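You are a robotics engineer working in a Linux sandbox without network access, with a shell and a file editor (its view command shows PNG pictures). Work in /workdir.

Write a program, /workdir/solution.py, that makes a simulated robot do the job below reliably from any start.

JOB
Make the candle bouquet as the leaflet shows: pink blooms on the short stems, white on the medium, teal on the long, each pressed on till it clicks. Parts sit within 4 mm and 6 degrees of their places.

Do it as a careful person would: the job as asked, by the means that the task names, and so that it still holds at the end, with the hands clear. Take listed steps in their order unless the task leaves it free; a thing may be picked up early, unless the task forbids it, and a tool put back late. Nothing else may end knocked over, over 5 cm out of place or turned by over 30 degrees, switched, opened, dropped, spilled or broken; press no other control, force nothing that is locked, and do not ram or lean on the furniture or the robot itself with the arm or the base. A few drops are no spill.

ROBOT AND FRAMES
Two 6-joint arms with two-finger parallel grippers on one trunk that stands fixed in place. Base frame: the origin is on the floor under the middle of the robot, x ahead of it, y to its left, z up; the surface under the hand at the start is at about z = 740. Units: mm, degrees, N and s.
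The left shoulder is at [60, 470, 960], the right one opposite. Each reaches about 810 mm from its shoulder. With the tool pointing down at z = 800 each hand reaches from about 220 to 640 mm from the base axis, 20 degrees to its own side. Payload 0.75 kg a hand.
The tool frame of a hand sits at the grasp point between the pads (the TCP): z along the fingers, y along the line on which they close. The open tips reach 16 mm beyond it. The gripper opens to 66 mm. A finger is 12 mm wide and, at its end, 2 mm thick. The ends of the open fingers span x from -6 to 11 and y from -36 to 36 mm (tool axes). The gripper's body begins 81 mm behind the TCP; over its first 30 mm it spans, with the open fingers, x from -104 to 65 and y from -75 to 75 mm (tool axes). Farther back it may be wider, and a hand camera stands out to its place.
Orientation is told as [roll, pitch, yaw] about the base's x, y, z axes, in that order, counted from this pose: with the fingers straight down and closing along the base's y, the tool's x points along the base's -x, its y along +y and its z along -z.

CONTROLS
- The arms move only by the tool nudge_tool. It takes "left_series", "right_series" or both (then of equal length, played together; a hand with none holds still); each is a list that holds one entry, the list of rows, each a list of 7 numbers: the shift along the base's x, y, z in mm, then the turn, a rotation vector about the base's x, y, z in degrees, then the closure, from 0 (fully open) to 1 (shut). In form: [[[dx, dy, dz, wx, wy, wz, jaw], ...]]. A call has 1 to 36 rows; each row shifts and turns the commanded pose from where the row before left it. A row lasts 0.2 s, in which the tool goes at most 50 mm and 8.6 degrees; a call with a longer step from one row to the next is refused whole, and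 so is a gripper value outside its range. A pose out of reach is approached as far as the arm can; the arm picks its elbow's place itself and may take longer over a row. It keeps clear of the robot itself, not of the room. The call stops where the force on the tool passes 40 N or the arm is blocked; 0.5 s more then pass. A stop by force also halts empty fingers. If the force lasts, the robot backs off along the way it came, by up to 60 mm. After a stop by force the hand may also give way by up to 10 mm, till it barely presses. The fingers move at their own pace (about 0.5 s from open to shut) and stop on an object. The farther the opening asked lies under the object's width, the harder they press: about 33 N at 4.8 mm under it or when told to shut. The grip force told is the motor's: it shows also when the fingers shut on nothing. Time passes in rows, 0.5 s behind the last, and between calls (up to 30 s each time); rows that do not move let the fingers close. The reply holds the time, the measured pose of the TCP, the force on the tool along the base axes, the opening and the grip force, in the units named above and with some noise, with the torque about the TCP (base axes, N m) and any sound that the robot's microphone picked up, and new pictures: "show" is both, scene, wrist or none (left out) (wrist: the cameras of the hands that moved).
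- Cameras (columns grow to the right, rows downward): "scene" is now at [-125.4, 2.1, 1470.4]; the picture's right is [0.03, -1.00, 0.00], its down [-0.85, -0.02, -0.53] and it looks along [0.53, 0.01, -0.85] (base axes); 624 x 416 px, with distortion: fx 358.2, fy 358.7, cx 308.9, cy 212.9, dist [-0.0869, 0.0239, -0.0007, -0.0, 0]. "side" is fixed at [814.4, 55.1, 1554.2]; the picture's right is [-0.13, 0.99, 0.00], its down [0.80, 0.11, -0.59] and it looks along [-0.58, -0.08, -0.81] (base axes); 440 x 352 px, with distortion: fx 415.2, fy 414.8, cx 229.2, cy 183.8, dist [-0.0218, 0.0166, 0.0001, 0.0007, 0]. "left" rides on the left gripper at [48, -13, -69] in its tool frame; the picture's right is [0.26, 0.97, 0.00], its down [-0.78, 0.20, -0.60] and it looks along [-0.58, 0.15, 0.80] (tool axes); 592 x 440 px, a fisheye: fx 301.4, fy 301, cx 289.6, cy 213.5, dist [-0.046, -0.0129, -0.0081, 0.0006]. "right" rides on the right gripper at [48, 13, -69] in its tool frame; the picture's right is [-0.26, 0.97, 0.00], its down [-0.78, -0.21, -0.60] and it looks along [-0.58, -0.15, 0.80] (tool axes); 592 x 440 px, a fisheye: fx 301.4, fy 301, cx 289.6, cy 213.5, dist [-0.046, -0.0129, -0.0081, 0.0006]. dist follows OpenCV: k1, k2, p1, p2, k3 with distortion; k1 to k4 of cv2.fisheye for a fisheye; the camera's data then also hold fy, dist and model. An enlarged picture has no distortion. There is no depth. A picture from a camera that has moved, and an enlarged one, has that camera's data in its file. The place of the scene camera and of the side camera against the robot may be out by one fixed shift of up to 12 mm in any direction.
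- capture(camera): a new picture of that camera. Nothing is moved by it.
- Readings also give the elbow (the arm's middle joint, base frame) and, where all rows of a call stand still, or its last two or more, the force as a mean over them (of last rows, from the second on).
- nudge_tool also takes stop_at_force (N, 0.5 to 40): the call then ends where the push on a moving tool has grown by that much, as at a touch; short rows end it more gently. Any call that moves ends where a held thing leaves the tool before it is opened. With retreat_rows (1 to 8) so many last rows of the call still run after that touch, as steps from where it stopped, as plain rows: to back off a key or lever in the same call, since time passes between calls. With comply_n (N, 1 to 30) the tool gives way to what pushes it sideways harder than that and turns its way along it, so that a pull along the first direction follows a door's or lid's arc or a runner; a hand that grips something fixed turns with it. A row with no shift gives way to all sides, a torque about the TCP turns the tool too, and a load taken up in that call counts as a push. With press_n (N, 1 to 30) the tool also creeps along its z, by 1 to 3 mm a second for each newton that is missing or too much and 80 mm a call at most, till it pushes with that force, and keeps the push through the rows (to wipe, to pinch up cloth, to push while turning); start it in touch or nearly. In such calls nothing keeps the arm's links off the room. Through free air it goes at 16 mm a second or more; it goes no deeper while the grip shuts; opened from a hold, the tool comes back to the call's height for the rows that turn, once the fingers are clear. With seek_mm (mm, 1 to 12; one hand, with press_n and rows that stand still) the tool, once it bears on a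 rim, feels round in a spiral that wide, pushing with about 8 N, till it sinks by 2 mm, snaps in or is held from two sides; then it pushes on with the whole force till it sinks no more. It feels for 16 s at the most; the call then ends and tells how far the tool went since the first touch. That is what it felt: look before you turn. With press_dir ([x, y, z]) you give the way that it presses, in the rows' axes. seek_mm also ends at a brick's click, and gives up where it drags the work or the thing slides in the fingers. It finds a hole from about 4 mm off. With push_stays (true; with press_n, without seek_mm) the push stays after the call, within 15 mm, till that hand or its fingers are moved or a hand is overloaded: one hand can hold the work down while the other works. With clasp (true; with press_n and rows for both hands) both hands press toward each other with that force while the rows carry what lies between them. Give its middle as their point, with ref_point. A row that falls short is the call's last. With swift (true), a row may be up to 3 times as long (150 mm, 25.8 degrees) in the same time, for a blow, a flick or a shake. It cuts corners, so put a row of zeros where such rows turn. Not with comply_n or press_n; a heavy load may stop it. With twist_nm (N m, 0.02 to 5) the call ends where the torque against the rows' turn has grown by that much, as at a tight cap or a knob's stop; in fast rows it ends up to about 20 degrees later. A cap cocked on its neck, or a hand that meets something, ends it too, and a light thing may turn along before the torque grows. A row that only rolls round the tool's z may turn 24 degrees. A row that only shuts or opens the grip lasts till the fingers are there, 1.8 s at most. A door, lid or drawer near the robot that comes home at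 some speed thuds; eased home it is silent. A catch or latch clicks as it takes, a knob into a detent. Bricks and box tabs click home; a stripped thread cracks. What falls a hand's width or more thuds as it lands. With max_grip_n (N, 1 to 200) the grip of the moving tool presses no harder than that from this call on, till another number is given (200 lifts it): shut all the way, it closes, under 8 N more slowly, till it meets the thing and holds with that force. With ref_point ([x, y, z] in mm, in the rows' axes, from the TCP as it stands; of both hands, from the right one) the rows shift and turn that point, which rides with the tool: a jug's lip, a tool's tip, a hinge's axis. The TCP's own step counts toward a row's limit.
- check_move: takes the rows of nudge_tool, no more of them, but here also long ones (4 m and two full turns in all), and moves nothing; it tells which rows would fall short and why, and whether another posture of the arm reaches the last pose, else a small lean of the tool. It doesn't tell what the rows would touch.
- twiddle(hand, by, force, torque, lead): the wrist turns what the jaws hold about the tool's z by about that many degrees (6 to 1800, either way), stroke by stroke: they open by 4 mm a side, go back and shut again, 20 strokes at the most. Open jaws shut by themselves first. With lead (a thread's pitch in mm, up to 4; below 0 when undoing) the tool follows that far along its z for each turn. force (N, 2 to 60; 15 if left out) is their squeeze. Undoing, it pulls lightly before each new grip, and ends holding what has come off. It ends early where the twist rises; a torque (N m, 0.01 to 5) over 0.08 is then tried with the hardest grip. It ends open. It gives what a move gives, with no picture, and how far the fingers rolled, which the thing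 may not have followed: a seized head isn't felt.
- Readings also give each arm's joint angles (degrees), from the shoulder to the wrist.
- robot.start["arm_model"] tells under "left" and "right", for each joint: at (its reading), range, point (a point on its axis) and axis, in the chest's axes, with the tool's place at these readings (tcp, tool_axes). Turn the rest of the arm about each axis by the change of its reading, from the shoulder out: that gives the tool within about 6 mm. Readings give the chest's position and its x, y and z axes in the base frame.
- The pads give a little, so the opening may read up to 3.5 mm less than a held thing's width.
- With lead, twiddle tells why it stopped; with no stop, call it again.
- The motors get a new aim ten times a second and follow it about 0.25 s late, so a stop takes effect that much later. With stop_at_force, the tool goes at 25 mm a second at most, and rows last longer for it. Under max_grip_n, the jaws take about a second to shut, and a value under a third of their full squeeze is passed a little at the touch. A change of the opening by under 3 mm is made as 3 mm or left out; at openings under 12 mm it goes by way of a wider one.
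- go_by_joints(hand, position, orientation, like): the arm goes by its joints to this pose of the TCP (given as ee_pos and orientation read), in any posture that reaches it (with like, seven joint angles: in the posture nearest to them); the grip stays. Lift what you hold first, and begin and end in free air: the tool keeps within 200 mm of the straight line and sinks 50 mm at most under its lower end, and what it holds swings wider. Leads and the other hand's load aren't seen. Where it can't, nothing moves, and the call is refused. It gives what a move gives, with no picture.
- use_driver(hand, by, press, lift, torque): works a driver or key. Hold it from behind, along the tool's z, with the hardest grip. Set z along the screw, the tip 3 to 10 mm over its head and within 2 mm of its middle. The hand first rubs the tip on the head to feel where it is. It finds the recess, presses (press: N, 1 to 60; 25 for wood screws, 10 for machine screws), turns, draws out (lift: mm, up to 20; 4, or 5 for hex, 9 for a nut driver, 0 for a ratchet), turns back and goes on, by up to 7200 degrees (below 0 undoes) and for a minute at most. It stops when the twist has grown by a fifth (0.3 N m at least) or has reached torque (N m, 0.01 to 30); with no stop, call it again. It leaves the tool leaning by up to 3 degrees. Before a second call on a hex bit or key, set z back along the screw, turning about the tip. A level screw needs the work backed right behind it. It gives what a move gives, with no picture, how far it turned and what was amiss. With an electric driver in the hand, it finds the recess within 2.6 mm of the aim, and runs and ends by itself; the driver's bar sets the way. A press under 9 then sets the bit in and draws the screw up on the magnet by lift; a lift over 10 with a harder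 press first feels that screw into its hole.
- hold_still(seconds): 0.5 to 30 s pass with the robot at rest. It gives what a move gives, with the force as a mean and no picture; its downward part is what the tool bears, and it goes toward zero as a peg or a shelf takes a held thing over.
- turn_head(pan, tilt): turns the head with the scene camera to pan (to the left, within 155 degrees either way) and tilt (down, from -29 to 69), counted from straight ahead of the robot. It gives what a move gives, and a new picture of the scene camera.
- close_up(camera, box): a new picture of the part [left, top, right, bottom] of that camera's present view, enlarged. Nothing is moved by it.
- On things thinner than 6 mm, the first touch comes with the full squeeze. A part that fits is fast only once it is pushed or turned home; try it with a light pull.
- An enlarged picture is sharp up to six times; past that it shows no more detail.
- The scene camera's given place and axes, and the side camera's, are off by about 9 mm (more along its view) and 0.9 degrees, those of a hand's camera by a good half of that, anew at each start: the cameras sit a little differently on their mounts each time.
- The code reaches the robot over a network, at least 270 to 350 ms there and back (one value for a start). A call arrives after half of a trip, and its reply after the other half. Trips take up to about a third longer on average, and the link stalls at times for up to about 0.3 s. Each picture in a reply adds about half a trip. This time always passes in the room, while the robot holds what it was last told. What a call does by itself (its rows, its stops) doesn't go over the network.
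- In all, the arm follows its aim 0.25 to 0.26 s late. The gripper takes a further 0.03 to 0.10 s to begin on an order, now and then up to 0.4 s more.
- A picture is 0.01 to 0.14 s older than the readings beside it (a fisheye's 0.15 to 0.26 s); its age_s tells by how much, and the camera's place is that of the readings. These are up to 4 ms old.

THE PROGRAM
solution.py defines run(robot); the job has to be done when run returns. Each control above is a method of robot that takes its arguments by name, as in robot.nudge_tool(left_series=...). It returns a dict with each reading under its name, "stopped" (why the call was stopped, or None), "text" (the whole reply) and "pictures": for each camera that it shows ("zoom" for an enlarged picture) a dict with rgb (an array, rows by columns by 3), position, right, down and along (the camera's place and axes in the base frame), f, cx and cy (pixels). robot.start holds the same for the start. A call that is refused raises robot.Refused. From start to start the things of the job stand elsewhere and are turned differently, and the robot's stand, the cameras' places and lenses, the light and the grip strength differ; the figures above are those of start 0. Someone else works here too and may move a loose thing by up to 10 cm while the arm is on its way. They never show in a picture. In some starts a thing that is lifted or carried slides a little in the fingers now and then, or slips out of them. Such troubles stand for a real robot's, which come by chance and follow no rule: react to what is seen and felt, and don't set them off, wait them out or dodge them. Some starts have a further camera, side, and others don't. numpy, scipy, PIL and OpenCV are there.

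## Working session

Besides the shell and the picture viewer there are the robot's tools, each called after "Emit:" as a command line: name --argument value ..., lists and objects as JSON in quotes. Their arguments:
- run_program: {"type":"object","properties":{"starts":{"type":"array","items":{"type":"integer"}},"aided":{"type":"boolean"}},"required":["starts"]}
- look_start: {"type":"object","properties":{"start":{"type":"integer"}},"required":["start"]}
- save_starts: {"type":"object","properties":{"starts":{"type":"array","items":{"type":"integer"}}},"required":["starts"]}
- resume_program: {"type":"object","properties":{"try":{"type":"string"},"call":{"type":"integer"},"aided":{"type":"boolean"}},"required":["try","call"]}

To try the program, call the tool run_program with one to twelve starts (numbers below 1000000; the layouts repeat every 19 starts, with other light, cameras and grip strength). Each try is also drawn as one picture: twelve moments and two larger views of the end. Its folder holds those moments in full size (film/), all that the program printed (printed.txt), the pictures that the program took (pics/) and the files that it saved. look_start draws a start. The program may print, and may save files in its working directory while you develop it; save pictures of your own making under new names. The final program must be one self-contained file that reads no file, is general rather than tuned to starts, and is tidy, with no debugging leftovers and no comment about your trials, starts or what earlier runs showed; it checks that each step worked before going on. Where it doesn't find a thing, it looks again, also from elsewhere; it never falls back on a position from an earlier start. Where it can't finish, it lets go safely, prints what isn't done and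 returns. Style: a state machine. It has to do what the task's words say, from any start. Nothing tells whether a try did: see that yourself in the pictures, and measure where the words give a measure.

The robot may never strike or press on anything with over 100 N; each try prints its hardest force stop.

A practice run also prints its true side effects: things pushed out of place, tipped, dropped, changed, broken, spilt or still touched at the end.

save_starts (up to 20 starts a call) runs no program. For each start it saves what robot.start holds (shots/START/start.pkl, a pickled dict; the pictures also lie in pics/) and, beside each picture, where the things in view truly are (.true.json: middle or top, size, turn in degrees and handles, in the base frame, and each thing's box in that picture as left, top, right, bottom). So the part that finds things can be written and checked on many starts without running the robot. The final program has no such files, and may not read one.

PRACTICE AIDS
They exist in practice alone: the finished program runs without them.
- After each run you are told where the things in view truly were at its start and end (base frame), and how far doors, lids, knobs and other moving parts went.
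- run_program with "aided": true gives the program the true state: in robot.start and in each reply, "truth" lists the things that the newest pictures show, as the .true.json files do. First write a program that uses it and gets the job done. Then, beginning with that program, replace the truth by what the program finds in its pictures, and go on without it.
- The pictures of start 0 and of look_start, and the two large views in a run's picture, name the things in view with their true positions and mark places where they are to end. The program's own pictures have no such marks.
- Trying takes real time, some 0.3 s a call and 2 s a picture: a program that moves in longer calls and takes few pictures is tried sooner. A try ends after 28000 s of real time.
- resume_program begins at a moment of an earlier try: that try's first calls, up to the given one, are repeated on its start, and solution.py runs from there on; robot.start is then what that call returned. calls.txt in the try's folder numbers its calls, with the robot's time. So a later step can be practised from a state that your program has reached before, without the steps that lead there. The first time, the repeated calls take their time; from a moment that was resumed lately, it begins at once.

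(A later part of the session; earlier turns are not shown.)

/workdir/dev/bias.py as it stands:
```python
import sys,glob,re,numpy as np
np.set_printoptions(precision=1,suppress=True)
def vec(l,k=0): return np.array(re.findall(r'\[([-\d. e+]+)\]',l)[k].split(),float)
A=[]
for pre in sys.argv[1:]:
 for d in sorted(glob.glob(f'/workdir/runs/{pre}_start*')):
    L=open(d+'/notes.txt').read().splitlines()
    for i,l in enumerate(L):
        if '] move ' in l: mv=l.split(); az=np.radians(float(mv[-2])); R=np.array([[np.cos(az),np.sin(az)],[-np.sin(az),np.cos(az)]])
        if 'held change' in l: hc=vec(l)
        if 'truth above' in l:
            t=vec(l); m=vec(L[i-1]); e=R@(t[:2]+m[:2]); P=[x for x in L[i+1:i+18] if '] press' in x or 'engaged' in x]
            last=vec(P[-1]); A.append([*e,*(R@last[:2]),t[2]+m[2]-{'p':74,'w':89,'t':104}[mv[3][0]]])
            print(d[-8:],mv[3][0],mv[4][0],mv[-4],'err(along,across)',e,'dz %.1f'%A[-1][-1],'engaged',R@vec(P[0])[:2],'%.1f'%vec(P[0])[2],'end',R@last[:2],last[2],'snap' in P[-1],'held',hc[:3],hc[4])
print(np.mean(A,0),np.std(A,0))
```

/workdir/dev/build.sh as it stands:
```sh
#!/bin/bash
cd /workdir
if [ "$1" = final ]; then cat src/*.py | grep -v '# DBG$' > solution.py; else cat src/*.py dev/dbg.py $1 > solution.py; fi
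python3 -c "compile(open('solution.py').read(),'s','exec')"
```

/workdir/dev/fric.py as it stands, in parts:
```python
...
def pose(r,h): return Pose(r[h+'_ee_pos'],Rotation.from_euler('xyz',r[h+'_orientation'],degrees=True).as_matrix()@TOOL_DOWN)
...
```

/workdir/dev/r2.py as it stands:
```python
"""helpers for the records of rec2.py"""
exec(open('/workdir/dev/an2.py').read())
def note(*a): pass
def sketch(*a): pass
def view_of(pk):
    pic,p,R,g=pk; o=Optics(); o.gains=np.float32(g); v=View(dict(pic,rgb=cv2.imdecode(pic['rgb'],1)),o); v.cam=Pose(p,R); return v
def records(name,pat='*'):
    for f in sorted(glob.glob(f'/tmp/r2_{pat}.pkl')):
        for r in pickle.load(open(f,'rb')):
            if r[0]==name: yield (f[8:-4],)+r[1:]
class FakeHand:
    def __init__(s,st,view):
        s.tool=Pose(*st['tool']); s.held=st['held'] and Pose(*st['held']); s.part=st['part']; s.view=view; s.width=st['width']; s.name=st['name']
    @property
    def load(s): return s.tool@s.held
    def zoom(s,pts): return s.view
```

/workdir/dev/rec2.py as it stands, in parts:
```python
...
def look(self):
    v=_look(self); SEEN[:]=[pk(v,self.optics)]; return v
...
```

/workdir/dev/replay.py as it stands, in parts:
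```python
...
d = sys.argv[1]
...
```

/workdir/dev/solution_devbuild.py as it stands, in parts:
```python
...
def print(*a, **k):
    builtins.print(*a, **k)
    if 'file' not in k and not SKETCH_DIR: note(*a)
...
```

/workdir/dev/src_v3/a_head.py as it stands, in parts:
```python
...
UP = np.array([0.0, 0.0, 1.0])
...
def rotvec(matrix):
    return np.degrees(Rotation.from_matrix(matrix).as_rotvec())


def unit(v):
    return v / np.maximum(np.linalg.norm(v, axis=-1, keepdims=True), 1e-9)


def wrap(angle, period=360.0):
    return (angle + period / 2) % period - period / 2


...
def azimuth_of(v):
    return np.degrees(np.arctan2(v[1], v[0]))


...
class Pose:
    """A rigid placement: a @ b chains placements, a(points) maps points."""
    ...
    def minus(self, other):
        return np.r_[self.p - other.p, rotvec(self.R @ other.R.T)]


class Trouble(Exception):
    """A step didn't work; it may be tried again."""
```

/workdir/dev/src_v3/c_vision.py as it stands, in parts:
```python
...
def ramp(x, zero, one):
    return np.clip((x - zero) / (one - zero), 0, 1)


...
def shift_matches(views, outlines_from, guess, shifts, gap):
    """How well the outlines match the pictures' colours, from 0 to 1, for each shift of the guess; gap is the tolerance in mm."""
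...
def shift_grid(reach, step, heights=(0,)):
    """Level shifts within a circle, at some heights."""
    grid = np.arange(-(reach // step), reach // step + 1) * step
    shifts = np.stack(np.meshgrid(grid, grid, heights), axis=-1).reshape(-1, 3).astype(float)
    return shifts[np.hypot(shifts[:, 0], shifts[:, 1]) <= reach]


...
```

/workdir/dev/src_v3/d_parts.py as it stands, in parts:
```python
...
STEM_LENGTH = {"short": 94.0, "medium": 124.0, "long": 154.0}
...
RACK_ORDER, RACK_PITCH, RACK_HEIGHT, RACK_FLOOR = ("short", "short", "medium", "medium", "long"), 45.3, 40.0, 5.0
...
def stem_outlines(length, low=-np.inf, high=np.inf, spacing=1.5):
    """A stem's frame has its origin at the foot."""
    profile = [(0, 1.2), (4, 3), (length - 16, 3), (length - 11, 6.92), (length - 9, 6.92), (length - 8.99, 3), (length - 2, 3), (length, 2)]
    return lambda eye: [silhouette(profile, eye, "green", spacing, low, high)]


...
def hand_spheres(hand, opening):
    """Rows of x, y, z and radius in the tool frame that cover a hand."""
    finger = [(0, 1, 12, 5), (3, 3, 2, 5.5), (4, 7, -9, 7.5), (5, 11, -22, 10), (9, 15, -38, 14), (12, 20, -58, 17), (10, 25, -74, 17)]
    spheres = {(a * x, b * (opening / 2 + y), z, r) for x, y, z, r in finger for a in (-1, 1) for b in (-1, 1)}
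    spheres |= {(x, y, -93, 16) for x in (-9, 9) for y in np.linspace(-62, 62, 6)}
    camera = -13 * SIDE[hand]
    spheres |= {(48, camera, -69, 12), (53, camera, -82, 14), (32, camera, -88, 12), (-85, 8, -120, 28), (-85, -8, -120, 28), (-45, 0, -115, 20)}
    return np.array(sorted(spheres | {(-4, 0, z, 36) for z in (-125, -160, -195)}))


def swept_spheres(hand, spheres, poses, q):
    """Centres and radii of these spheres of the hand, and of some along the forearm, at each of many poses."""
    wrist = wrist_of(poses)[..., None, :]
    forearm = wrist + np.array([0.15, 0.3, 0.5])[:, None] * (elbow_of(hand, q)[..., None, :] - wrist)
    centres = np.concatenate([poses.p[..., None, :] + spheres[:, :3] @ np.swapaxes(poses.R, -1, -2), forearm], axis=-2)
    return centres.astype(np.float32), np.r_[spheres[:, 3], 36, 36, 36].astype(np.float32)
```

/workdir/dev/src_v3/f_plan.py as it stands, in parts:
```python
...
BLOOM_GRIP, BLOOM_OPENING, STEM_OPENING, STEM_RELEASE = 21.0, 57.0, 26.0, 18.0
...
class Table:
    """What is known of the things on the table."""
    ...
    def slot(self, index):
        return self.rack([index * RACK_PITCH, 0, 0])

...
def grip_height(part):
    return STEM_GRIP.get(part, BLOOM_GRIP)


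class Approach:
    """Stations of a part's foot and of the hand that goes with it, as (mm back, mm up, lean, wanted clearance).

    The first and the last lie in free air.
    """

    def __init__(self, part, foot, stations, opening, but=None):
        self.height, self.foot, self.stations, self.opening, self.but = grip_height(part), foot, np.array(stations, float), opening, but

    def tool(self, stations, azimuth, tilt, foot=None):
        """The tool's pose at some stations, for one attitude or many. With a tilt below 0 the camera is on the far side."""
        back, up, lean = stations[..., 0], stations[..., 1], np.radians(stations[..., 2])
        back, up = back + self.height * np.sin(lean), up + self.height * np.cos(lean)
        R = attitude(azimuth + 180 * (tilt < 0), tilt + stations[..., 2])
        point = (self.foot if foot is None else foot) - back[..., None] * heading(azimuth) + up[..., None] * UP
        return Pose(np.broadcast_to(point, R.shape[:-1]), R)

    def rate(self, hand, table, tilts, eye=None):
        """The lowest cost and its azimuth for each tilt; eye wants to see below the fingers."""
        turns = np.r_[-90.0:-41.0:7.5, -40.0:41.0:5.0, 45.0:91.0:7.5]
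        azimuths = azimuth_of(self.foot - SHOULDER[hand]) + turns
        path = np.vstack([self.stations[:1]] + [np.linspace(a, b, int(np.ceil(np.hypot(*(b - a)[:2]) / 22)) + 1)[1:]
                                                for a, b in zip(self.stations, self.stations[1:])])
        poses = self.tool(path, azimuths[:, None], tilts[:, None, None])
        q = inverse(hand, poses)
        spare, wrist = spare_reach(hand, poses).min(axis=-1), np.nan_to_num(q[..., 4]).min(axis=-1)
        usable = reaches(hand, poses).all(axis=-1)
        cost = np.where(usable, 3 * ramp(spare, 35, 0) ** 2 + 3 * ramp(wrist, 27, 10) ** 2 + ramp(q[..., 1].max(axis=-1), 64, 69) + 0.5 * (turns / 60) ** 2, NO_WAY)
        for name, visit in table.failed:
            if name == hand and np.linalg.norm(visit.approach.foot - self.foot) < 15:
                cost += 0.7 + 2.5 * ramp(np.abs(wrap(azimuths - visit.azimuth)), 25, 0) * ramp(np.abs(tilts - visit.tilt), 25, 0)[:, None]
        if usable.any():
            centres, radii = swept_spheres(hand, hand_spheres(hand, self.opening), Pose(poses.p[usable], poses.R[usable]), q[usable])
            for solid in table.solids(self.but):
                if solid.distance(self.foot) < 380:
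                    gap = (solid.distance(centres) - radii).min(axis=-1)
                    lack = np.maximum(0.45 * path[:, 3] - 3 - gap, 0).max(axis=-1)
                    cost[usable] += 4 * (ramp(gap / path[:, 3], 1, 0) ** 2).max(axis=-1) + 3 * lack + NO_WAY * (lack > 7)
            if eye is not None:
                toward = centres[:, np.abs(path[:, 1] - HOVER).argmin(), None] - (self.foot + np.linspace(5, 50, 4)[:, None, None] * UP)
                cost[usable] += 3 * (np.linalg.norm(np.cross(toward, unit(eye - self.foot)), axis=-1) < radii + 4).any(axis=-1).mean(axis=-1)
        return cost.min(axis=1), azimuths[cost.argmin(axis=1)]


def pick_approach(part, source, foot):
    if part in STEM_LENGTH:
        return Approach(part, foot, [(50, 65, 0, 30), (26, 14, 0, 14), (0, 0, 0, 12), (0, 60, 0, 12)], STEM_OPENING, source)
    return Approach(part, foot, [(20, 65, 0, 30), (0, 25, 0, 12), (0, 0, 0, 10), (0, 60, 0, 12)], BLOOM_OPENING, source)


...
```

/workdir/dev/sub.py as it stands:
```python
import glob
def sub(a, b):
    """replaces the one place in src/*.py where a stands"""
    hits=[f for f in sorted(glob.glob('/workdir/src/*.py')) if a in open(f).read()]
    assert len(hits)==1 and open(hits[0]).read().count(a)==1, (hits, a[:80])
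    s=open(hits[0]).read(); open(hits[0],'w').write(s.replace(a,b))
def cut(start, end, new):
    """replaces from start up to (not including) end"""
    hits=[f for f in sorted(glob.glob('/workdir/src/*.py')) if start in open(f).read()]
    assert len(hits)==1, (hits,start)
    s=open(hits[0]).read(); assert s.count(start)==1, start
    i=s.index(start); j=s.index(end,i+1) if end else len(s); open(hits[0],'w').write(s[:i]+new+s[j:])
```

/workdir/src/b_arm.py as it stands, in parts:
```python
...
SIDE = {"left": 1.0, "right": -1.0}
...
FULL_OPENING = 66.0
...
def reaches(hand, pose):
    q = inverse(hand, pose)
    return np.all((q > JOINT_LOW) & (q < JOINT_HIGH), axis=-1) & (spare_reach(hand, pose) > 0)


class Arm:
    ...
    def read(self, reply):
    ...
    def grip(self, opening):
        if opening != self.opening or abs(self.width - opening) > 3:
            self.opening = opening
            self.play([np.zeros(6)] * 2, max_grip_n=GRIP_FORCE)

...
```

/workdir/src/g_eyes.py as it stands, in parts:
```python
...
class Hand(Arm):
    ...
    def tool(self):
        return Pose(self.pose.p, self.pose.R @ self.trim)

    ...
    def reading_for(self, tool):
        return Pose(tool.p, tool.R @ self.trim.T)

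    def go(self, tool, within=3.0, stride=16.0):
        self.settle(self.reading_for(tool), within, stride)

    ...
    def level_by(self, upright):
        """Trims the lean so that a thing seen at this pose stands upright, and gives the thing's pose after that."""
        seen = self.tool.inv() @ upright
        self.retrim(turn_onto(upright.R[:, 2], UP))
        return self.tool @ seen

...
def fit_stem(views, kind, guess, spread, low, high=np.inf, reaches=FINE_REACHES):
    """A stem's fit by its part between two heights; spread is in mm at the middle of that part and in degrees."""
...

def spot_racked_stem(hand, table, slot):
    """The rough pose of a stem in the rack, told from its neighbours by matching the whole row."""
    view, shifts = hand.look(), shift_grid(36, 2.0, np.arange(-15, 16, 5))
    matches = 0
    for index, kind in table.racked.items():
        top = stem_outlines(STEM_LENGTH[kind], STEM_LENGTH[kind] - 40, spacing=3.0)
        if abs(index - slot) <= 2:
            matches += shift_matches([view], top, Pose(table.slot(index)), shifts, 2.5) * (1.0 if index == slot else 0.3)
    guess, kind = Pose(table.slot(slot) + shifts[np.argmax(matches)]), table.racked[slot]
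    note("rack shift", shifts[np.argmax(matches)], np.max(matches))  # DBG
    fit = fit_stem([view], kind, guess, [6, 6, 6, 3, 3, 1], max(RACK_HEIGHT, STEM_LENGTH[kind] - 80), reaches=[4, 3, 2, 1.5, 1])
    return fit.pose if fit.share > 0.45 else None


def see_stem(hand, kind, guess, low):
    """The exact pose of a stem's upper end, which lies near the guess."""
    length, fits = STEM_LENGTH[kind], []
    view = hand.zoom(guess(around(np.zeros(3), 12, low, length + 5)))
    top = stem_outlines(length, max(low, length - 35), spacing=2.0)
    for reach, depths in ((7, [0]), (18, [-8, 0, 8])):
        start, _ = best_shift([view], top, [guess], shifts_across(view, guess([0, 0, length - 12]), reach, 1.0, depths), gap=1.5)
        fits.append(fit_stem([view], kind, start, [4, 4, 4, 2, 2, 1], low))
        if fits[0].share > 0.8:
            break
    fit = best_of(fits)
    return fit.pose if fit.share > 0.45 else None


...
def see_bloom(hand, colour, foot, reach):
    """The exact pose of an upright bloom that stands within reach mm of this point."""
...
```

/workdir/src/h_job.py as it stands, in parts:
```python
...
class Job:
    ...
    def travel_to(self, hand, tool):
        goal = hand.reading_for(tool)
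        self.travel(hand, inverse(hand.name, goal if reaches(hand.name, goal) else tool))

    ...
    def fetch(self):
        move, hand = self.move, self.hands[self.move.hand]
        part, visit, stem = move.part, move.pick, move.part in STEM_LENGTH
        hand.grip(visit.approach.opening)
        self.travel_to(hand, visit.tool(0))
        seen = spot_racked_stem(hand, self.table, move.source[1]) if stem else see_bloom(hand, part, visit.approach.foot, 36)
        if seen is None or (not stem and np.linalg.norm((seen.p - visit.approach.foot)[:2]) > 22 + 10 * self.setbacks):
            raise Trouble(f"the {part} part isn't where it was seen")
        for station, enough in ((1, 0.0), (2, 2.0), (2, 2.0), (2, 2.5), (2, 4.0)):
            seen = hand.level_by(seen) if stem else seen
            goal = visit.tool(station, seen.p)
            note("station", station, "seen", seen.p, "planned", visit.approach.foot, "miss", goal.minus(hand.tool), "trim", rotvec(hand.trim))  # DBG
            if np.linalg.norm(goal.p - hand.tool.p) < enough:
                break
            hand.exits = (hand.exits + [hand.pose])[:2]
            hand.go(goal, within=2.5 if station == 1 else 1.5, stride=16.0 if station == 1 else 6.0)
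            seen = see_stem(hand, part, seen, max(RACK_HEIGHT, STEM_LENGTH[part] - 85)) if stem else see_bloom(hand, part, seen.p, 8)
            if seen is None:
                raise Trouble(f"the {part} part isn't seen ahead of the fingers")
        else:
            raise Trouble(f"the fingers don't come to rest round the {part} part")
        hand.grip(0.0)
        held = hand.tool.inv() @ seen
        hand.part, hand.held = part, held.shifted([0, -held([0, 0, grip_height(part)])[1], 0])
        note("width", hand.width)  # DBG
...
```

View /tmp/m.png

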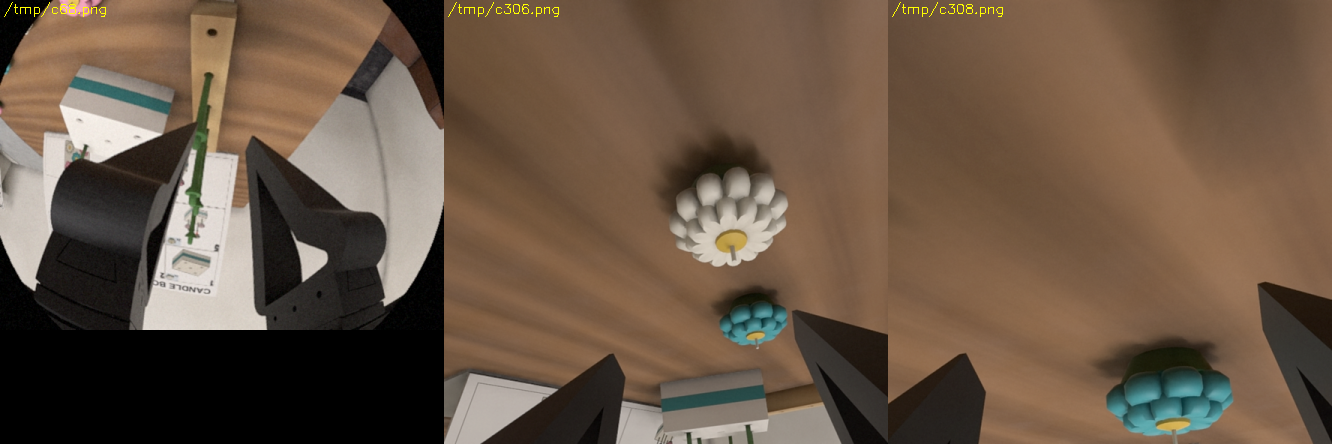

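```bash
cd /workdir && cat > /tmp/ed.py <<'E'
exec(open('/workdir/dev/sub.py').read())
cut('    spheres = {(a * x, b * (opening','def swept_spheres','''    spheres = [(across, side * (opening / 2 + y), z, r) for x, y, z, r in finger for across in sorted({-x, x}) for side in (-1, 1)]
    spheres += [(x, y, -93, 16) for x in (-9, 9) for y in np.linspace(-62, 62, 6)]
    camera = -13 * SIDE[hand]
    spheres += [(48, camera, -69, 12), (53, camera, -82, 14), (32, camera, -88, 12), (-85, 8, -120, 28), (-85, -8, -120, 28), (-45, 0, -115, 20)]
    return np.array(spheres + [(-4, 0, z, 36) for z in (-125, -160, -195)])


''')
sub('poses.p[..., None, :] + spheres[:, :3] @','poses.p[..., None, :] + spheres[..., :3] @')
sub('np.r_[spheres[:, 3], 36, 36, 36]','np.r_[np.atleast_2d(spheres[..., 3])[0], 36, 36, 36]')
cut('''    """Stations of a part's foot''','    def tool(self, stations','''    """Stations of a part's foot and of the hand that goes with it, as (mm back, mm up, lean, wanted clearance).

    The first and the last lie in free air. At the first the fingers may be opened wider, to see past them.
    """

    def __init__(self, part, foot, stations, opening, but=None, first_opening=None):
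        self.height, self.foot, self.stations, self.but = grip_height(part), foot, np.array(stations, float), but
        self.opening, self.first_opening = opening, first_opening or opening

''')
sub('''        if usable.any():
            centres, radii = swept_spheres(hand, hand_spheres(hand, self.opening), Pose(''','''        if self.but and self.but[0] == "slot" and len(table.racked) > 1:
            cost += 3 * ramp(np.abs(wrap(azimuths - azimuth_of(table.rack.R[:, 0]), 180)), 35, 15)  # along the row, stems hide each other
        if usable.any():
            spheres = np.array([hand_spheres(hand, self.first_opening)] + [hand_spheres(hand, self.opening)] * (len(path) - 1))
            centres, radii = swept_spheres(hand, spheres, Pose(''')
sub('(0, 60, 0, 12)], STEM_OPENING, source)','(0, 60, 0, 12)], STEM_OPENING, source, FULL_OPENING)')
sub('(0, 60, 0, 12)], BLOOM_OPENING, source)','(0, 60, 0, 12)], BLOOM_OPENING, source, FULL_OPENING)')
sub('''        hand.grip(visit.approach.opening)
        self.travel_to(hand, visit.tool(0))
''','''        hand.grip(visit.approach.first_opening)
        self.travel_to(hand, visit.tool(0))
''')
sub('''> 22 + 10 * self.setbacks):
            raise Trouble(f"the {part} part isn't where it was seen")
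''','''> 27 + 10 * self.setbacks):
            raise Trouble(f"the {part} part isn't where it was seen")
        hand.grip(visit.approach.opening)
''')
E
python3 /tmp/ed.py && cat dev/plantest.py | head -30; sleep 420; ls /tmp/r2_* | wc -l; pgrep -f rec2.py | wc -l
```

```text
exec(open('/workdir/dev/an2.py').read())
import time
def table_of(s):
    T={}
    for f in glob.glob(f'/workdir/shots/{s}/pics/*.true.json'):
        for t in json.load(open(f))['things']: T[(t['name'].split()[0],tuple(t['centre']))]=t
    g=lambda n:sorted([t for k,t in T.items() if k[0]==n],key=lambda t:t['centre'][0])
    tb=Table(); b=g('planter')[0]; tb.planter=Pose([*b['centre'][:2],800],rot([0,0,b['yaw']]))
    tb.rack=Pose([*g('short')[0]['centre'][:2],745])
    if g('bouquet'): l=g('bouquet')[0]; tb.leaflet=Pose([*l['centre'][:2],740],rot([0,0,l['yaw']+90]))@Pose([-96,0,0])
    tb.loose=dict(enumerate((c,np.array([*t['centre'][:2],740.])) for c in ('pink','white','teal') for t in g(c)))
    return tb
eye=np.array([-125,0,1470.])
def one(s):
    tb=table_of(s); t0=time.time(); plan=min((plan_steps(tb,leaflet_steps(d),eye) for d in ([1,3],[2,4])),key=plan_cost); t1=time.time(); out=f'{s} {t1-t0:.0f}s '
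    for part,m,state in plan:
        if m is None:
            out+=f'| {part} NONE '
            for src in state.sources(part):
                if src[0]=='loose':
                    k=plan_shift(tb,src); out+=f'[shift {k.hand} {k.pick.tilt} {k.pick.azimuth:.0f} c{k.cost:.0f} {k.place.approach.foot[:2]}]' if k else '[no shift]'
            continue
        out+=f"|{part[0]}{m.hand[0].upper()}{m.pick.tilt:.0f} {m.pick.azimuth:.0f}>{m.place.azimuth:.0f} c{m.cost:.0f}{'d%d'%-m.place.approach.stations[2][1] if part in STEM_LENGTH else ''}"
        if part in STEM_LENGTH:
            st=copy.deepcopy(state); st.take(m.source)
            w=plan_watch(OTHER[m.hand],st.solids()+[x for k in (0,2,4) for x in arm_solids(m.hand,m.place.tool(k))],m.place.approach.foot+np.outer([8,20,35,50],UP),[eye],[],30)
            out+=f" w{azimuth_of(np.cross(w.R[:,1],UP)):.0f}/{angle_between(w.R[:,2],-UP):.0f}" [:0] if w else ' NOWATCH'
    return out
if __name__=='__main__':
    from multiprocessing import Pool
16
5
```

```bash
cd /workdir && while pgrep -f "python3 dev/rec2.py" >/dev/null; do sleep 5; done; cat > dev/t_rack.py <<'E'
exec(open('/workdir/dev/r2.py').read())
shifts=shift_grid(40, 2.0, np.arange(-15, 16, 5))
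def old(view,tb,slot):
    m=0
    for index, kind in tb.racked.items():
        if abs(index - slot) <= 2: m+=shift_matches([view], stem_outlines(STEM_LENGTH[kind], STEM_LENGTH[kind] - 40, spacing=3.0), Pose(tb.slot(index)), shifts, 2.5) * (1.0 if index == slot else 0.3)
    return m
def new(view,tb,slot,span=70,w=0.6,ghost=0.6):
    m=0; first=min(tb.racked)
    for index, kind in {**tb.racked,first-1:tb.racked[first]}.items():
        if abs(index - slot) <= 2:
            L=STEM_LENGTH[kind]
            m+=shift_matches([view], stem_outlines(L, max(L-span,RACK_HEIGHT), spacing=3.0), Pose(tb.slot(index)), shifts, 2.8) * (1.0 if index == slot else w if index in tb.racked else -ghost)
    return m
rng=np.random.default_rng(1); M={}
for run,call,pk,st,a,r,held,truth in records('spot_racked_stem'):
    view=view_of(pk[0]); tb=Table(); tb.rack=Pose(*a[0][0]); tb.racked=a[0][1]; slot=a[1]
    if len(tb.racked)<2: continue
    line=f'{run} {call} slot{slot} {list(tb.racked)} seen {None if r is None else np.round(r[0]-tb.slot(slot))}'; bad=False
    for name,f in (('old',old),('new',new)):
        m=f(view,tb,slot); i=m.argmax(); s=shifts[i]
        ray=unit(tb.slot(slot)+STEM_LENGTH[tb.racked[slot]]*UP+s-view.cam.p); d=shifts-s; far=np.linalg.norm(d-np.outer(d@ray,ray),axis=1)>20
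        margin=m[i]-m[far].max(); M.setdefault(name,[]).append(margin); line+=f' | {name} {s} {m[i]:.2f} margin {margin:.2f}'
        bad|=margin<0.3 or np.linalg.norm(s)>30
    if bad: print(line)
for k,v in M.items(): print(k,len(v),np.percentile(v,[0,5,25,50]))
E
OMP_NUM_THREADS=1 python3 dev/t_rack.py
```

```text
015_start1 184 slot2 [2, 3, 4] seen [-1.  9.  3.] | old [-10.   2.   5.] 1.28 margin 0.29 | new [-8.  2.  5.] 1.59 margin 0.50
015_start11 24 slot0 [0, 1, 2, 3, 4] seen [10.  3. -2.] | old [ 22.  10. -10.] 1.20 margin 0.44 | new [ 34.  14. -15.] 1.44 margin 0.67
015_start11 61 slot1 [1, 2, 3, 4] seen [ 9. -0. -1.] | old [ 38.   4. -15.] 1.06 margin 0.24 | new [ 36.   4. -15.] 1.23 margin 0.16
015_start4 24 slot0 [0, 1, 2, 3, 4] seen [ 19. -19.  14.] | old [14. -4. 15.] 1.04 margin 0.30 | new [14. -4. 15.] 1.21 margin 0.26
015_start4 63 slot1 [1, 2, 3, 4] seen [ 23. -15.  13.] | old [14.  0. 15.] 0.99 margin 0.35 | new [12.  4. 15.] 1.10 margin 0.24
015_start4 176 slot2 [2, 3, 4] seen [16. -0.  5.] | old [-4. 18. 15.] 1.01 margin 0.35 | new [-4. 18. 15.] 1.19 margin 0.05
015_start6 242 slot3 [3, 4] seen [  4. -16. -15.] | old [  8. -12. -15.] 0.87 margin 0.02 | new [  6. -12. -15.] 0.85 margin 0.06
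015_start7 24 slot0 [0, 1, 2, 3, 4] seen [ 3. -6. -0.] | old [-10.  -4.   5.] 0.91 margin 0.03 | new [38.  4.  5.] 0.93 margin 0.06
015_start7 59 slot1 [1, 2, 3, 4] seen [-10.  -5.   4.] | old [-18.  -4.  10.] 0.86 margin 0.20 | new [ 38.   4. -10.] 0.88 margin 0.10
015_start7 175 slot2 [2, 3, 4] seen [ 14. -14.   1.] | old [ 4. -4.  5.] 0.95 margin 0.21 | new [-8. 14. 15.] 1.24 margin 0.01
015_start8 24 slot0 [0, 1, 2, 3, 4] seen [  3. -13.   0.] | old [ 2. -8.  0.] 1.06 margin 0.24 | new [ 0. -6.  0.] 1.29 margin 0.22
015_start9 25 slot0 [0, 1, 2, 3, 4] seen [-2. 20.  3.] | old [36. 14.  5.] 1.03 margin 0.03 | new [ 6. 26.  0.] 1.37 margin 0.39
015_start9 69 slot1 [1, 2, 3, 4] seen [ 9. -5.  5.] | old [ 2. 12. 10.] 1.04 margin 0.32 | new [ 2.  8. 10.] 1.32 margin 0.21
015_start9 175 slot2 [2, 3, 4] seen [ 9. -8.  7.] | old [-4. 10. 10.] 1.05 margin 0.32 | new [-4. 10. 10.] 1.37 margin 0.06
015_start9 217 slot3 [3, 4] seen [ 8. -6. -2.] | old [ 22. -18. -10.] 1.00 margin 0.46 | new [0. 8. 5.] 1.02 margin 0.28
021_start0 28 slot0 [0, 1, 2, 3, 4] seen [  9. -12.   4.] | old [ 8. -6.  5.] 1.05 margin 0.31 | new [ 8. -6.  5.] 1.28 margin 0.19
021_start0 64 slot1 [1, 2, 3, 4] seen [ 3.  1. -2.] | old [0. 2. 0.] 1.19 margin 0.36 | new [10.  4. -5.] 1.46 margin 0.28
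021_start0 177 slot2 [2, 3, 4] seen [ 8. -7.  2.] | old [-2.  8. 10.] 1.04 margin 0.29 | new [-2.  8. 10.] 1.28 margin 0.07
021_start12 28 slot0 [0, 1, 2, 3, 4] seen [-13. -11.  -7.] | old [-12. -18. -10.] 1.27 margin 0.11 | new [-12. -18. -10.] 1.72 margin 0.54
021_start12 65 slot1 [1, 2, 3, 4] seen [13. -5.  1.] | old [ 36. -14.  10.] 0.95 margin 0.05 | new [ 36. -14.  10.] 1.14 margin 0.02
021_start12 183 slot2 [2, 3, 4] seen [-10. -20.  -4.] | old [-12. -14.  -5.] 1.28 margin 0.28 | new [-12. -14.  -5.] 1.59 margin 0.65
021_start15 180 slot2 [2, 3, 4] seen [-10.   5.   3.] | old [-16.  -6.   5.] 1.19 margin 0.17 | new [-16.  -6.   5.] 1.70 margin 0.45
021_start15 222 slot3 [3, 4] seen [-1. -9.  2.] | old [-8.  4.  5.] 1.02 margin 0.33 | new [-8.  2.  5.] 1.16 margin 0.29
021_start16 28 slot0 [0, 1, 2, 3, 4] seen [46. 21. 12.] | old [32. 12. 15.] 1.02 margin 0.21 | new [16. 34.  5.] 1.23 margin 0.18
021_start16 40 slot0 [0, 1, 2, 3, 4] seen [32. -7. -7.] | old [30. -2. -5.] 1.00 margin 0.57 | new [28.  6.  0.] 1.49 margin 0.67
021_start16 86 slot1 [1, 2, 3, 4] seen [  1.  21. -16.] | old [ -2.  22. -15.] 0.71 margin 0.02 | new [16. 36.  5.] 1.23 margin 0.12
021_start16 195 slot2 [2, 3, 4] seen [45. 28.  7.] | old [34. 14. 10.] 0.99 margin 0.02 | new [12. 36.  0.] 1.34 margin 0.35
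021_start16 207 slot2 [2, 3, 4] seen [ 22.  36. -10.] | old [-4. 36.  0.] 0.60 margin 0.24 | new [-12.  38. -15.] 0.83 margin 0.21
021_start17 29 slot0 [0, 1, 2, 3, 4] seen [-2. -1. -1.] | old [-6. -2.  0.] 1.32 margin 0.08 | new [-6.  0.  0.] 1.79 margin 0.40
021_start18 28 slot0 [0, 1, 2, 3, 4] seen [ 6. 15. -0.] | old [ 4. 16.  0.] 1.26 margin 0.26 | new [ 4. 16.  0.] 1.56 margin 0.54
021_start18 68 slot1 [1, 2, 3, 4] seen None | old [-2. -4. 10.] 1.04 margin 0.24 | new [ 28. -10.  -5.] 1.39 margin 0.34
021_start18 78 slot1 [1, 2, 3, 4] seen [10. 15. -1.] | old [18. 30. -5.] 1.11 margin 0.56 | new [14. 26. -5.] 1.39 margin 0.80
021_start18 188 slot2 [2, 3, 4] seen [ 5. -6. -1.] | old [-6. -4.  5.] 1.11 margin 0.20 | new [-8. -4.  5.] 1.36 margin 0.48
021_start18 229 slot3 [3, 4] seen [  2. -13.  -1.] | old [ 2. -8.  0.] 1.16 margin 0.52 | new [ 14. -26. -15.] 1.20 margin 0.53
old 59 [0.02 0.03 0.24 0.35]
new 59 [0.01 0.05 0.23 0.43]
```

```bash
cd /workdir && cat > dev/t_rack.py <<'E'
exec(open('/workdir/dev/r2.py').read())
shifts=shift_grid(46, 2.0, np.arange(-20, 21, 5))
def score(view,tb,slot,span,w,ghost,prior):
    m=-prior*np.sum(shifts**2,axis=1)/46**2; first=min(tb.racked)
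    for index, kind in {**tb.racked,first-1:tb.racked[first]}.items():
        if abs(index - slot) <= 2:
            L=STEM_LENGTH[kind]
            m+=shift_matches([view], stem_outlines(L, max(L-span,RACK_HEIGHT), spacing=3.0), Pose(tb.slot(index)), shifts, 2.8) * (1.0 if index == slot else w if index in tb.racked else -ghost)
    return m
M={}
for f in sorted(glob.glob('/tmp/r2_*.pkl')):
  R=pickle.load(open(f,'rb'))
  for (name,call,pk,st,a,r,held,truth),nxt in zip(R,R[1:]):
    if name!='spot_racked_stem': continue
    view=view_of(pk[0]); tb=Table(); tb.rack=Pose(*a[0][0]); tb.racked=a[0][1]; slot=a[1]; kind=tb.racked[slot]; L=STEM_LENGTH[kind]
    az=abs(wrap(azimuth_of(Pose(*st['tool']).R[:,2])-azimuth_of(tb.rack.R[:,0]),180))
    if az<25 and len(tb.racked)>1: continue
    ref=Pose(*nxt[5])([0,0,L-20])-(L-20)*UP-tb.slot(slot) if nxt[0]=='see_stem' and nxt[5] and nxt[1]-call<5 else np.array([12,34,0.])
    line=f'{f[8:-4]} {call} slot{slot} n{len(tb.racked)} az{az:.0f} ref {np.round(ref)}'; bad=False
    for key in ((40,0.3,0,0),(70,0.6,0.6,0.15),(45,0.6,0.6,0.15)):
        m=score(view,tb,slot,*key); i=m.argmax(); s=shifts[i]
        n=unit(np.cross(UP,tb.slot(slot)+ref-view.cam.p)); far=np.abs((shifts-ref)@n)>14
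        fit=fit_stem([view], kind, Pose(tb.slot(slot)+s), [10, 10, 10, 3, 3, 1], max(RACK_HEIGHT, L - 80), reaches=[4, 3, 2, 1.5, 1])
        e=fit.pose([0,0,L-20])-(L-20)*UP-tb.slot(slot)-ref
        margin=m[~far].max()-m[far].max(); M.setdefault(key,[]).append((margin,np.linalg.norm(e),fit.share)); line+=f' | mg {margin:.2f} e{np.round(e)} {fit.share:.2f}'
        bad|=margin<0.25 or np.linalg.norm(e)>14
    if bad: print(line)
for k,v in M.items(): print(k,len(v),np.percentile(v,[0,10,50,90,100],axis=0).T.ravel())
E
OMP_NUM_THREADS=1 python3 dev/t_rack.py
```

```text
015_start4 63 slot1 n4 az77 ref [16. -9. 10.] | mg 0.20 e[ 5. -4.  2.] 0.98 | mg 0.11 e[ 5. -4.  2.] 0.98 | mg 0.03 e[ 5. -4.  2.] 0.98
015_start4 176 slot2 n3 az65 ref [11. -7.  8.] | mg 0.23 e[ 3.  2. -3.] 0.98 | mg 0.39 e[ 3.  2. -3.] 0.98 | mg 0.34 e[ 3.  2. -3.] 0.98
015_start7 175 slot2 n3 az64 ref [  3. -11.   3.] | mg 0.23 e[ 6. -0. -2.] 0.88 | mg 0.38 e[  9.  -4. -30.] 0.66 | mg 0.29 e[  9.  -5. -34.] 0.65
015_start8 24 slot0 n5 az70 ref [ 3. -5.  2.] | mg 0.07 e[-1. -4. -2.] 0.99 | mg 0.33 e[  3. -12. -20.] 0.53 | mg 0.28 e[  3. -12. -20.] 0.53
015_start8 179 slot2 n3 az63 ref [ 0. -5.  2.] | mg 0.22 e[-1. -2. -2.] 0.96 | mg 0.65 e[-1. -3. -2.] 0.96 | mg 0.53 e[-1. -2. -2.] 0.96
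015_start9 25 slot0 n5 az45 ref [-10.  10.   4.] | mg -0.01 e[53.  9.  0.] 1.00 | mg 0.39 e[ 4.  6. -0.] 0.73 | mg 0.43 e[ 4.  6. -0.] 0.73
015_start9 69 slot1 n4 az77 ref [4. 1. 3.] | mg 0.20 e[ 2. -4.  2.] 0.95 | mg 0.21 e[ 2. -4.  2.] 0.94 | mg 0.14 e[ 2. -4.  2.] 0.95
015_start9 175 slot2 n3 az69 ref [1. 2. 3.] | mg 0.25 e[ 2. -5.  3.] 0.97 | mg 0.62 e[ 2. -5.  3.] 0.97 | mg 0.49 e[ 2. -5.  3.] 0.97
021_start0 28 slot0 n5 az76 ref [ 7. -6.  4.] | mg 0.26 e[ 2. -4. -0.] 0.96 | mg 0.30 e[ 2. -3. -0.] 0.96 | mg 0.18 e[ 2. -3. -0.] 0.96
021_start0 177 slot2 n3 az73 ref [ 3. -6.  3.] | mg 0.20 e[ 2. -2. -2.] 0.96 | mg 0.54 e[ 2. -2. -2.] 0.96 | mg 0.47 e[ 2. -2. -2.] 0.96
021_start12 28 slot0 n5 az71 ref [-13. -10.   1.] | mg 0.12 e[-2.  3. -7.] 0.81 | mg 0.53 e[-2.  3. -7.] 0.81 | mg 0.51 e[-2.  3. -7.] 0.81
021_start15 180 slot2 n3 az73 ref [-13.   2.   4.] | mg 0.19 e[ 1.  3. -1.] 0.95 | mg 0.56 e[ 1.  3. -1.] 0.95 | mg 0.53 e[ 1.  3. -1.] 0.95
021_start16 28 slot0 n5 az41 ref [12. 34.  0.] | mg -0.17 e[ 34. -14.  11.] 1.00 | mg 0.26 e[-3. -8.  4.] 0.45 | mg 0.17 e[ -8. -13.   7.] 0.53
021_start16 40 slot0 n5 az83 ref [22.  1. 11.] | mg 0.63 e[  9. -11. -18.] 0.62 | mg 0.65 e[  9. -11. -18.] 0.62 | mg 0.54 e[  9. -11. -18.] 0.62
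021_start16 86 slot1 n4 az37 ref [ -6.  14. -12.] | mg 0.16 e[ 7.  7. -6.] 0.57 | mg 0.32 e[ 8.  8. -2.] 0.53 | mg 0.17 e[ 6.  6. 16.] 0.52
021_start16 195 slot2 n3 az49 ref [12. 34.  0.] | mg -0.00 e[35. -9.  6.] 1.00 | mg 0.31 e[-13. -11.   5.] 0.71 | mg 0.34 e[-14. -12.   6.] 0.71
021_start17 29 slot0 n5 az61 ref [-10.   1.   0.] | mg 0.06 e[ 4. -1. -1.] 0.98 | mg 0.47 e[ 4. -1. -1.] 0.98 | mg 0.42 e[ 4. -1. -1.] 0.98
021_start17 187 slot2 n3 az65 ref [-9.  0.  1.] | mg 0.21 e[ 1. -3. -1.] 0.98 | mg 0.47 e[ 1. -3. -1.] 0.98 | mg 0.42 e[ 1. -3. -1.] 0.98
(40, 0.3, 0, 0) 59 [-0.17  0.15  0.46  0.86  0.96  2.34  3.36  5.16 11.38 53.66  0.57  0.88  0.98  1.    1.  ]
(70, 0.6, 0.6, 0.15) 59 [ 0.11  0.33  0.65  0.97  1.13  2.34  3.49  4.94  8.92 31.48  0.45  0.72  0.98  1.    1.  ]
(45, 0.6, 0.6, 0.15) 59 [ 0.03  0.29  0.63  0.98  1.18  2.34  3.23  4.94 10.39 35.9   0.52  0.72  0.98  1.    1.  ]
```

```bash
cd /workdir && cat > /tmp/ed.py <<'E'
exec(open('/workdir/dev/sub.py').read())
cut('def spot_racked_stem(','def see_stem(','''def spot_racked_stem(hand, table, slot):
    """The rough pose of a stem in the rack. It is told from its neighbours by the whole row and the gap before the row's first."""
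    view, shifts = hand.look(), shift_grid(46, 2.0, np.arange(-20, 21, 5))

    def match(index, kind, span):
        low = max(STEM_LENGTH[kind] - span, RACK_HEIGHT)
        return shift_matches([view], stem_outlines(STEM_LENGTH[kind], low, spacing=3.0), Pose(table.slot(index)), shifts, 2.8)

    kind, first = table.racked[slot], min(table.racked)
    matches = sum(match(index, other, 70) for index, other in table.racked.items() if abs(index - slot) <= 2)
    matches += match(slot, kind, 70) + match(slot, kind, 22) - match(first - 1, table.racked[first], 70) - np.sum((shifts / 90) ** 2, axis=1)
    guess = Pose(table.slot(slot) + shifts[np.argmax(matches)])
    note("rack shift", shifts[np.argmax(matches)], np.max(matches))  # DBG
    fit = fit_stem([view], kind, guess, [10, 10, 10, 3, 3, 1], max(RACK_HEIGHT, STEM_LENGTH[kind] - 80), reaches=[4, 3, 2, 1.5, 1])
    return fit.pose if fit.share > 0.45 else None


''')
cut('''        hand.grip(visit.approach.opening)
        for station, enough''','''            seen = see_stem(hand, part, seen, max''','''        for station, enough in ((0, 15.0), (1, 0.0), (2, 2.0), (2, 2.0), (2, 2.5), (2, 4.0)):
            seen = hand.level_by(seen) if stem else seen
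            goal = visit.tool(station, seen.p)
            note("station", station, "seen", seen.p, "planned", visit.approach.foot, "miss", goal.minus(hand.tool), "trim", rotvec(hand.trim))  # DBG
            there = np.linalg.norm(goal.p - hand.tool.p) < enough
            if station == 2 and there:
                break
            if station == 0 and (there or not reaches(hand.name, hand.reading_for(goal))):
                continue
            if station > 0:
                hand.grip(visit.approach.opening)
                hand.exits = (hand.exits + [hand.pose])[:2]
            hand.go(goal, within=(6.0, 2.5, 1.5)[station], stride=6.0 if station == 2 else 16.0)
''')
sub('else see_bloom(hand, part, seen.p, 8)','else see_bloom(hand, part, seen.p, 8 if station else 12)')
E
python3 /tmp/ed.py && cat > dev/t_rack.py <<'E'
exec(open('/workdir/dev/r2.py').read())
FakeHand.look=lambda s:s.view
M=[]
for f in sorted(glob.glob('/tmp/r2_*.pkl')):
  R=pickle.load(open(f,'rb'))
  for (name,call,pk,st,a,r,held,truth),nxt in zip(R,R[1:]):
    if name!='spot_racked_stem': continue
    view=view_of(pk[0]); tb=Table(); tb.rack=Pose(*a[0][0]); tb.racked=a[0][1]; slot=a[1]; kind=tb.racked[slot]; L=STEM_LENGTH[kind]
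    az=abs(wrap(azimuth_of(Pose(*st['tool']).R[:,2])-azimuth_of(tb.rack.R[:,0]),180))
    ref=Pose(*nxt[5])([0,0,L-20])-(L-20)*UP-tb.slot(slot) if nxt[0]=='see_stem' and nxt[5] and nxt[1]-call<5 else np.array([12,34,0.])
    p=spot_racked_stem(FakeHand(st,view),tb,slot); e=p([0,0,L-20])-(L-20)*UP-tb.slot(slot)-ref if p else np.full(3,99.)
    M.append(np.linalg.norm(e))
    if M[-1]>12: print(f'{f[8:-4]} {call} slot{slot} n{len(tb.racked)} az{az:.0f} ref {np.round(ref)} e {np.round(e)}')
print(len(M),np.percentile(M,[50,90]))
E
OMP_NUM_THREADS=1 python3 dev/t_rack.py; OMP_NUM_THREADS=1 python3 dev/plantest.py | cut -c1-260
```

```text
015_start7 24 slot0 n5 az3 ref [-1. -5.  1.] e [45.  7. -1.]
021_start12 65 slot1 n4 az6 ref [ 2. -2.  5.] e [99. 99. 99.]
021_start16 28 slot0 n5 az41 ref [12. 34.  0.] e [ 32. -15.  12.]
021_start16 40 slot0 n5 az83 ref [22.  1. 11.] e [  9. -11. -18.]
021_start16 195 slot2 n3 az49 ref [12. 34.  0.] e [-13. -11.   5.]
021_start16 207 slot2 n3 az22 ref [23. 21. -1.] e [ -6.  10. -32.]
021_start18 68 slot1 n4 az9 ref [12. 34.  0.] e [99. 99. 99.]
73 [ 4.77 10.89]
0 10s |sL40 -76>-77 c2d34|sL40 -71>-67 c1d34|pL35 -78>-52 c1|pR35 9>54 c1|mL35 -72>-71 c0d34|mL30 -64>-38 c0d34|wR40 -7>57 c1|wR40 114>48 c1|lL35 -6>-57 c2d25|tR40 95>52 c1
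1 11s |sR35 52>76 c1d34|sR30 63>-12 c2d34|pR35 70>51 c1|pR30 92>38 c1|mR40 50>90 c0d34|mL35 -68>-71 c0d34|wR35 -7>45 c1|wR35 64>59 c1|lL35 -60>-29 c2d25|tR40 75>39 c1
2 9s |sL40 -76>-74 c2d34|sL40 -77>-75 c1d34|pR40 -9>17 c1|pL40 -68>-50 c4|mL50 -63>-69 c3d16|mL35 -60>-65 c0d34|wL30 -81>-55 c1|wR40 83>22 c5|lL35 -18>-49 c2d25|tR40 76>62 c1
3 10s |sR40 53>79 c2d34|sR50 45>80 c1d34|pL35 -26>-44 c1|pR35 -15>64 c1|mL35 -72>-67 c0d34|mL30 -64>-44 c0d34|wR40 14>56 c1|wR35 106>47 c1|lL35 -16>-58 c2d25|tL35 -89>-48 c1
4 9s |sL40 -76>-83 c2d34|sL30 -67>13 c2d34|pR35 3>36 c1|pR35 -16>55 c1|mL30 -49>-67 c0d34|mL35 -52>-79 c0d34|wR40 -3>50 c1|wR50 64>25 c4|lL35 -34>-43 c2d25|tR40 9>55 c1
5 12s |sR30 71>-12 c2d34|sR35 52>87 c2d34|pR40 79>27 c1|pR40 7>23 c1|mR35 63>79 c0d34|mL40 -77>-80 c0d34|wR35 68>55 c1|wR30 61>49 c1|lL35 -68>-98 c2d25|tR40 126>32 c2
6 12s |sR30 71>-8 c2d34|sR35 52>88 c2d34|pR35 70>32 c1|pR35 98>23 c1|mR35 63>76 c0d34|mL40 -77>-88 c0d34|wR40 -14>33 c1|wR35 111>26 c1|lL35 -68>-46 c2d25|tL25 -73>-61 c2
7 8s |sL40 -71>-76 c2d34|sL35 -72>-61 c1d34|pL45 -85>-66 c1|pR35 66>53 c1|mL35 -64>-72 c0d34|mL30 -56>-61 c0d34|wR40 4>58 c1|wR40 5>49 c1|lL30 -28>-41 c2d25|tR40 -9>53 c1
8 8s |sL40 -70>-81 c2d34|sL40 -65>-72 c1d34|pL35 -56>-51 c1|pR45 84>33 c1|mL40 -62>-83 c0d34|mL30 -59>-66 c0d34|wR40 65>33 c1|wL35 -5>-68 c1|lL35 -51>-42 c2d25|tR25 71>48 c1
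9 10s |sL40 -76>-84 c2d34|sL35 -72>-74 c1d34|pR35 69>52 c1|pR40 1>80 c1|mL35 -68>-79 c0d34|mL30 -55>-74 c0d34|wR35 57>58 c1|wR35 -0>49 c1|lL35 -18>-54 c2d25|tR40 -6>64 c1
10 8s |sL35 -76>-68 c1d34|sL40 -71>-84 c2d34|pR35 102>58 c1|pL30 -153>-43 c2|mL40 -66>-78 c0d34|mL30 -67>-74 c0d34|wR40 11>60 c1|wL35 -101>-49 c1|lL30 -54>-53 c2d25|tR35 13>61 c1
11 8s |sL35 -75>31 c2d34|sL40 -65>-79 c2d34|pL35 -42>-66 c1|pR35 90>63 c2|mL40 -62>-72 c0d34|mL30 -59>-68 c0d34|wL35 -83>-67 c1|wL30 -98>-43 c1|lL30 -46>-42 c2d25|tR50 5>62 c2
12 8s |sL40 -70>-87 c1d34|sL40 -65>-87 c2d34|pR40 97>55 c1|pR40 8>31 c1|mL40 -62>-83 c0d34|mL30 -59>-66 c0d34|wL35 -42>-51 c1|wL40 -8>-78 c1|lL35 -51>-42 c2d25|tR35 68>51 c1
13 8s |sR30 63>-17 c1d34|sR40 44>75 c1d34|pR40 3>70 c1|pR35 -13>31 c1|mR50 76>62 c1d34|mL45 -70>-59 c0d34|wR40 -10>53 c1|wR35 -27>22 c1|lL50 -62>-38 c5d16|tR40 44>30 c1
14 12s |sR40 53>90 c2d34|sL40 -76>-82 c2d34|pR35 53>35 c1|pR35 77>23 c1|mL30 -67>-90 c1d34|mL30 -64>-76 c0d34|wR35 46>32 c1|wR35 78>37 c1|lL35 -16>-86 c2d16|tR40 66>32 c1
15 7s |sR40 44>66 c1d34|sR50 36>63 c2d34|pR40 54>38 c1|pR35 26>31 c1|mR60 73>60 c2d34|mL40 -62>-56 c0d34|wR40 1>44 c1|wR35 9>35 c1|lL50 -59>-58 c5d16|tR40 -13>40 c1
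16 12s |sR35 40>151 c1d34|sR40 36>85 c2d34|pR40 -23>31 c1|pR40 -12>25 c1|mR35 47>82 c0d34|mL35 -72>-89 c0d34|wR40 4>22 c1|wR30 64>54 c1|lL35 -54>-73 c2d16|tR35 103>78 c1
17 8s |sL40 -71>-78 c1d34|sL40 -67>-83 c2d34|pR35 -10>32 c1|pL40 -71>-28 c1|mL35 -64>-74 c0d34|mL30 -56>-62 c0d34|wR35 58>47 c1|wR40 76>72 c1|lL35 -48>-38 c2d25|tR40 2>42 c1
18 10s |sR40 53>72 c2d34|sL40 -76>-94 c1d34|pR35 98>49 c1|pR40 -8>57 c1|mL30 -67>-58 c0d34|mL30 -64>-48 c0d34|wL35 -98>-43 c1|wR35 78>55 c1|lL35 -16>-63 c2d16|tL35 -67>-43 c1
```

```bash
cd /workdir && cat > /tmp/ed.py <<'E'
exec(open('/workdir/dev/sub.py').read())
cut('    matches = sum(match(index, other, 70)','    note("rack shift"','''    row = sum(match(index, other, 70) * (1.0 if index == slot else 0.6) for index, other in table.racked.items() if abs(index - slot) <= 2)
    row -= 0.6 * match(first - 1, table.racked[first], 70) + np.sum((shifts / 120) ** 2, axis=1)
    foot = table.slot(slot) + shifts[np.argmax(row)]
    in_line = np.abs((table.slot(slot) + shifts - foot) @ unit(np.cross(UP, foot - view.cam.p))) < 8
    matches = (row + match(slot, kind, 22)) * in_line
    guess = Pose(table.slot(slot) + shifts[np.argmax(matches)])
''')
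E
python3 /tmp/ed.py; OMP_NUM_THREADS=1 python3 dev/t_rack.py; dev/build.sh; python3 - <<'E'
import glob,pickle,numpy as np
D=[]
for d in sorted(glob.glob('/workdir/runs/01[345]_start*')+glob.glob('/workdir/runs/021_start*')):
    try: L=pickle.load(open(d+'/log.pkl','rb'))
    except Exception: continue
    T=[r['truth'] for n,k,r in L if isinstance(r,dict) and r.get('truth')]
    if not T: continue
    t={x['name']:x for x in max(T[-4:],key=len)}
    if 'teal bloom candle' in t and 'planter block' in t and t['teal bloom candle']['centre'][2]>900:
        o=np.subtract(t['teal bloom candle']['centre'],t['planter block']['centre'])[:2]
        D.append(np.hypot(*o)); print(d[14:].replace('_start','s'),o,round(D[-1],1),round((np.degrees(np.arctan2(o[1],o[0]))-t['planter block']['yaw'])%90),t['teal bloom candle']['tilt'],end=' | ')
print(np.mean(D),np.std(D))
E
python3 dev/bias.py 021 | tail -4
```

```text
015_start7 24 slot0 n5 az3 ref [-1. -5.  1.] e [45.  7. -1.]
021_start12 65 slot1 n4 az6 ref [ 2. -2.  5.] e [99. 99. 99.]
021_start16 40 slot0 n5 az83 ref [22.  1. 11.] e [  9. -11. -18.]
021_start16 195 slot2 n3 az49 ref [12. 34.  0.] e [-13. -11.   5.]
021_start16 207 slot2 n3 az22 ref [23. 21. -1.] e [ -3.   8. -12.]
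021_start18 68 slot1 n4 az9 ref [12. 34.  0.] e [99. 99. 99.]
73 [4.77 9.35]
013s18 [3. 1.] 3.2 39 1 | 014s13 [3. 1.] 3.2 82 1 | 014s2 [ 0. -3.] 3.0 4 1 | 014s5 [-3. -1.] 3.2 72 2 | 015s0 [-1. -1.] 1.4 56 1 | 015s1 [-1. -3.] 3.2 52 1 | 015s10 [2. 3.] 3.6 65 1 | 015s11 [ 2. -1.] 2.2 61 1 | 015s14 [-3.  2.] 3.6 11 1 | 015s3 [-4.  0.] 4.0 14 2 | 015s4 [ 1. -3.] 3.2 14 1 | 015s6 [-1.  3.] 3.2 18 1 | 015s7 [-3. -3.] 4.2 40 2 | 015s8 [-3.  0.] 3.0 86 1 | 015s9 [-2.  2.] 2.8 52 1 | 021s0 [-3. -2.] 3.6 45 2 | 021s12 [-4.  0.] 4.0 87 1 | 021s15 [-2.  0.] 2.0 24 1 | 021s16 [ 3. -1.] 3.2 85 1 | 021s17 [-2.  1.] 2.2 57 1 | 021s18 [-1. -4.] 4.1 7 1 | 3.144434304877449 0.7024850768964801
_start18 w l 35.0 err(along,across) [-0.6  0.1] dz 0.6 engaged [-0.8  0.4] 1.7 end [-1.2  0.2] -1.48 True held [-0.5  0.2  0.8] 0.03
_start18 w r 40.0 err(along,across) [0.4 0.3] dz -0.6 engaged [-0.5 -0.6] 2.5 end [-0.1 -1.1] -1.17 True held [0.1 0.4 0.2] -1.65
_start18 t l 40.0 err(along,across) [ 1.6 -0.9] dz 0.3 engaged [-0.5  1.1] 2.4 end [ 0.1 -0.6] -0.88 True held [-0.7 -0.1  1.2] -0.17
[-0.3  0.2 -0.8 -0.1  0.1] [1.  1.  0.6 0.9 0.4]
```

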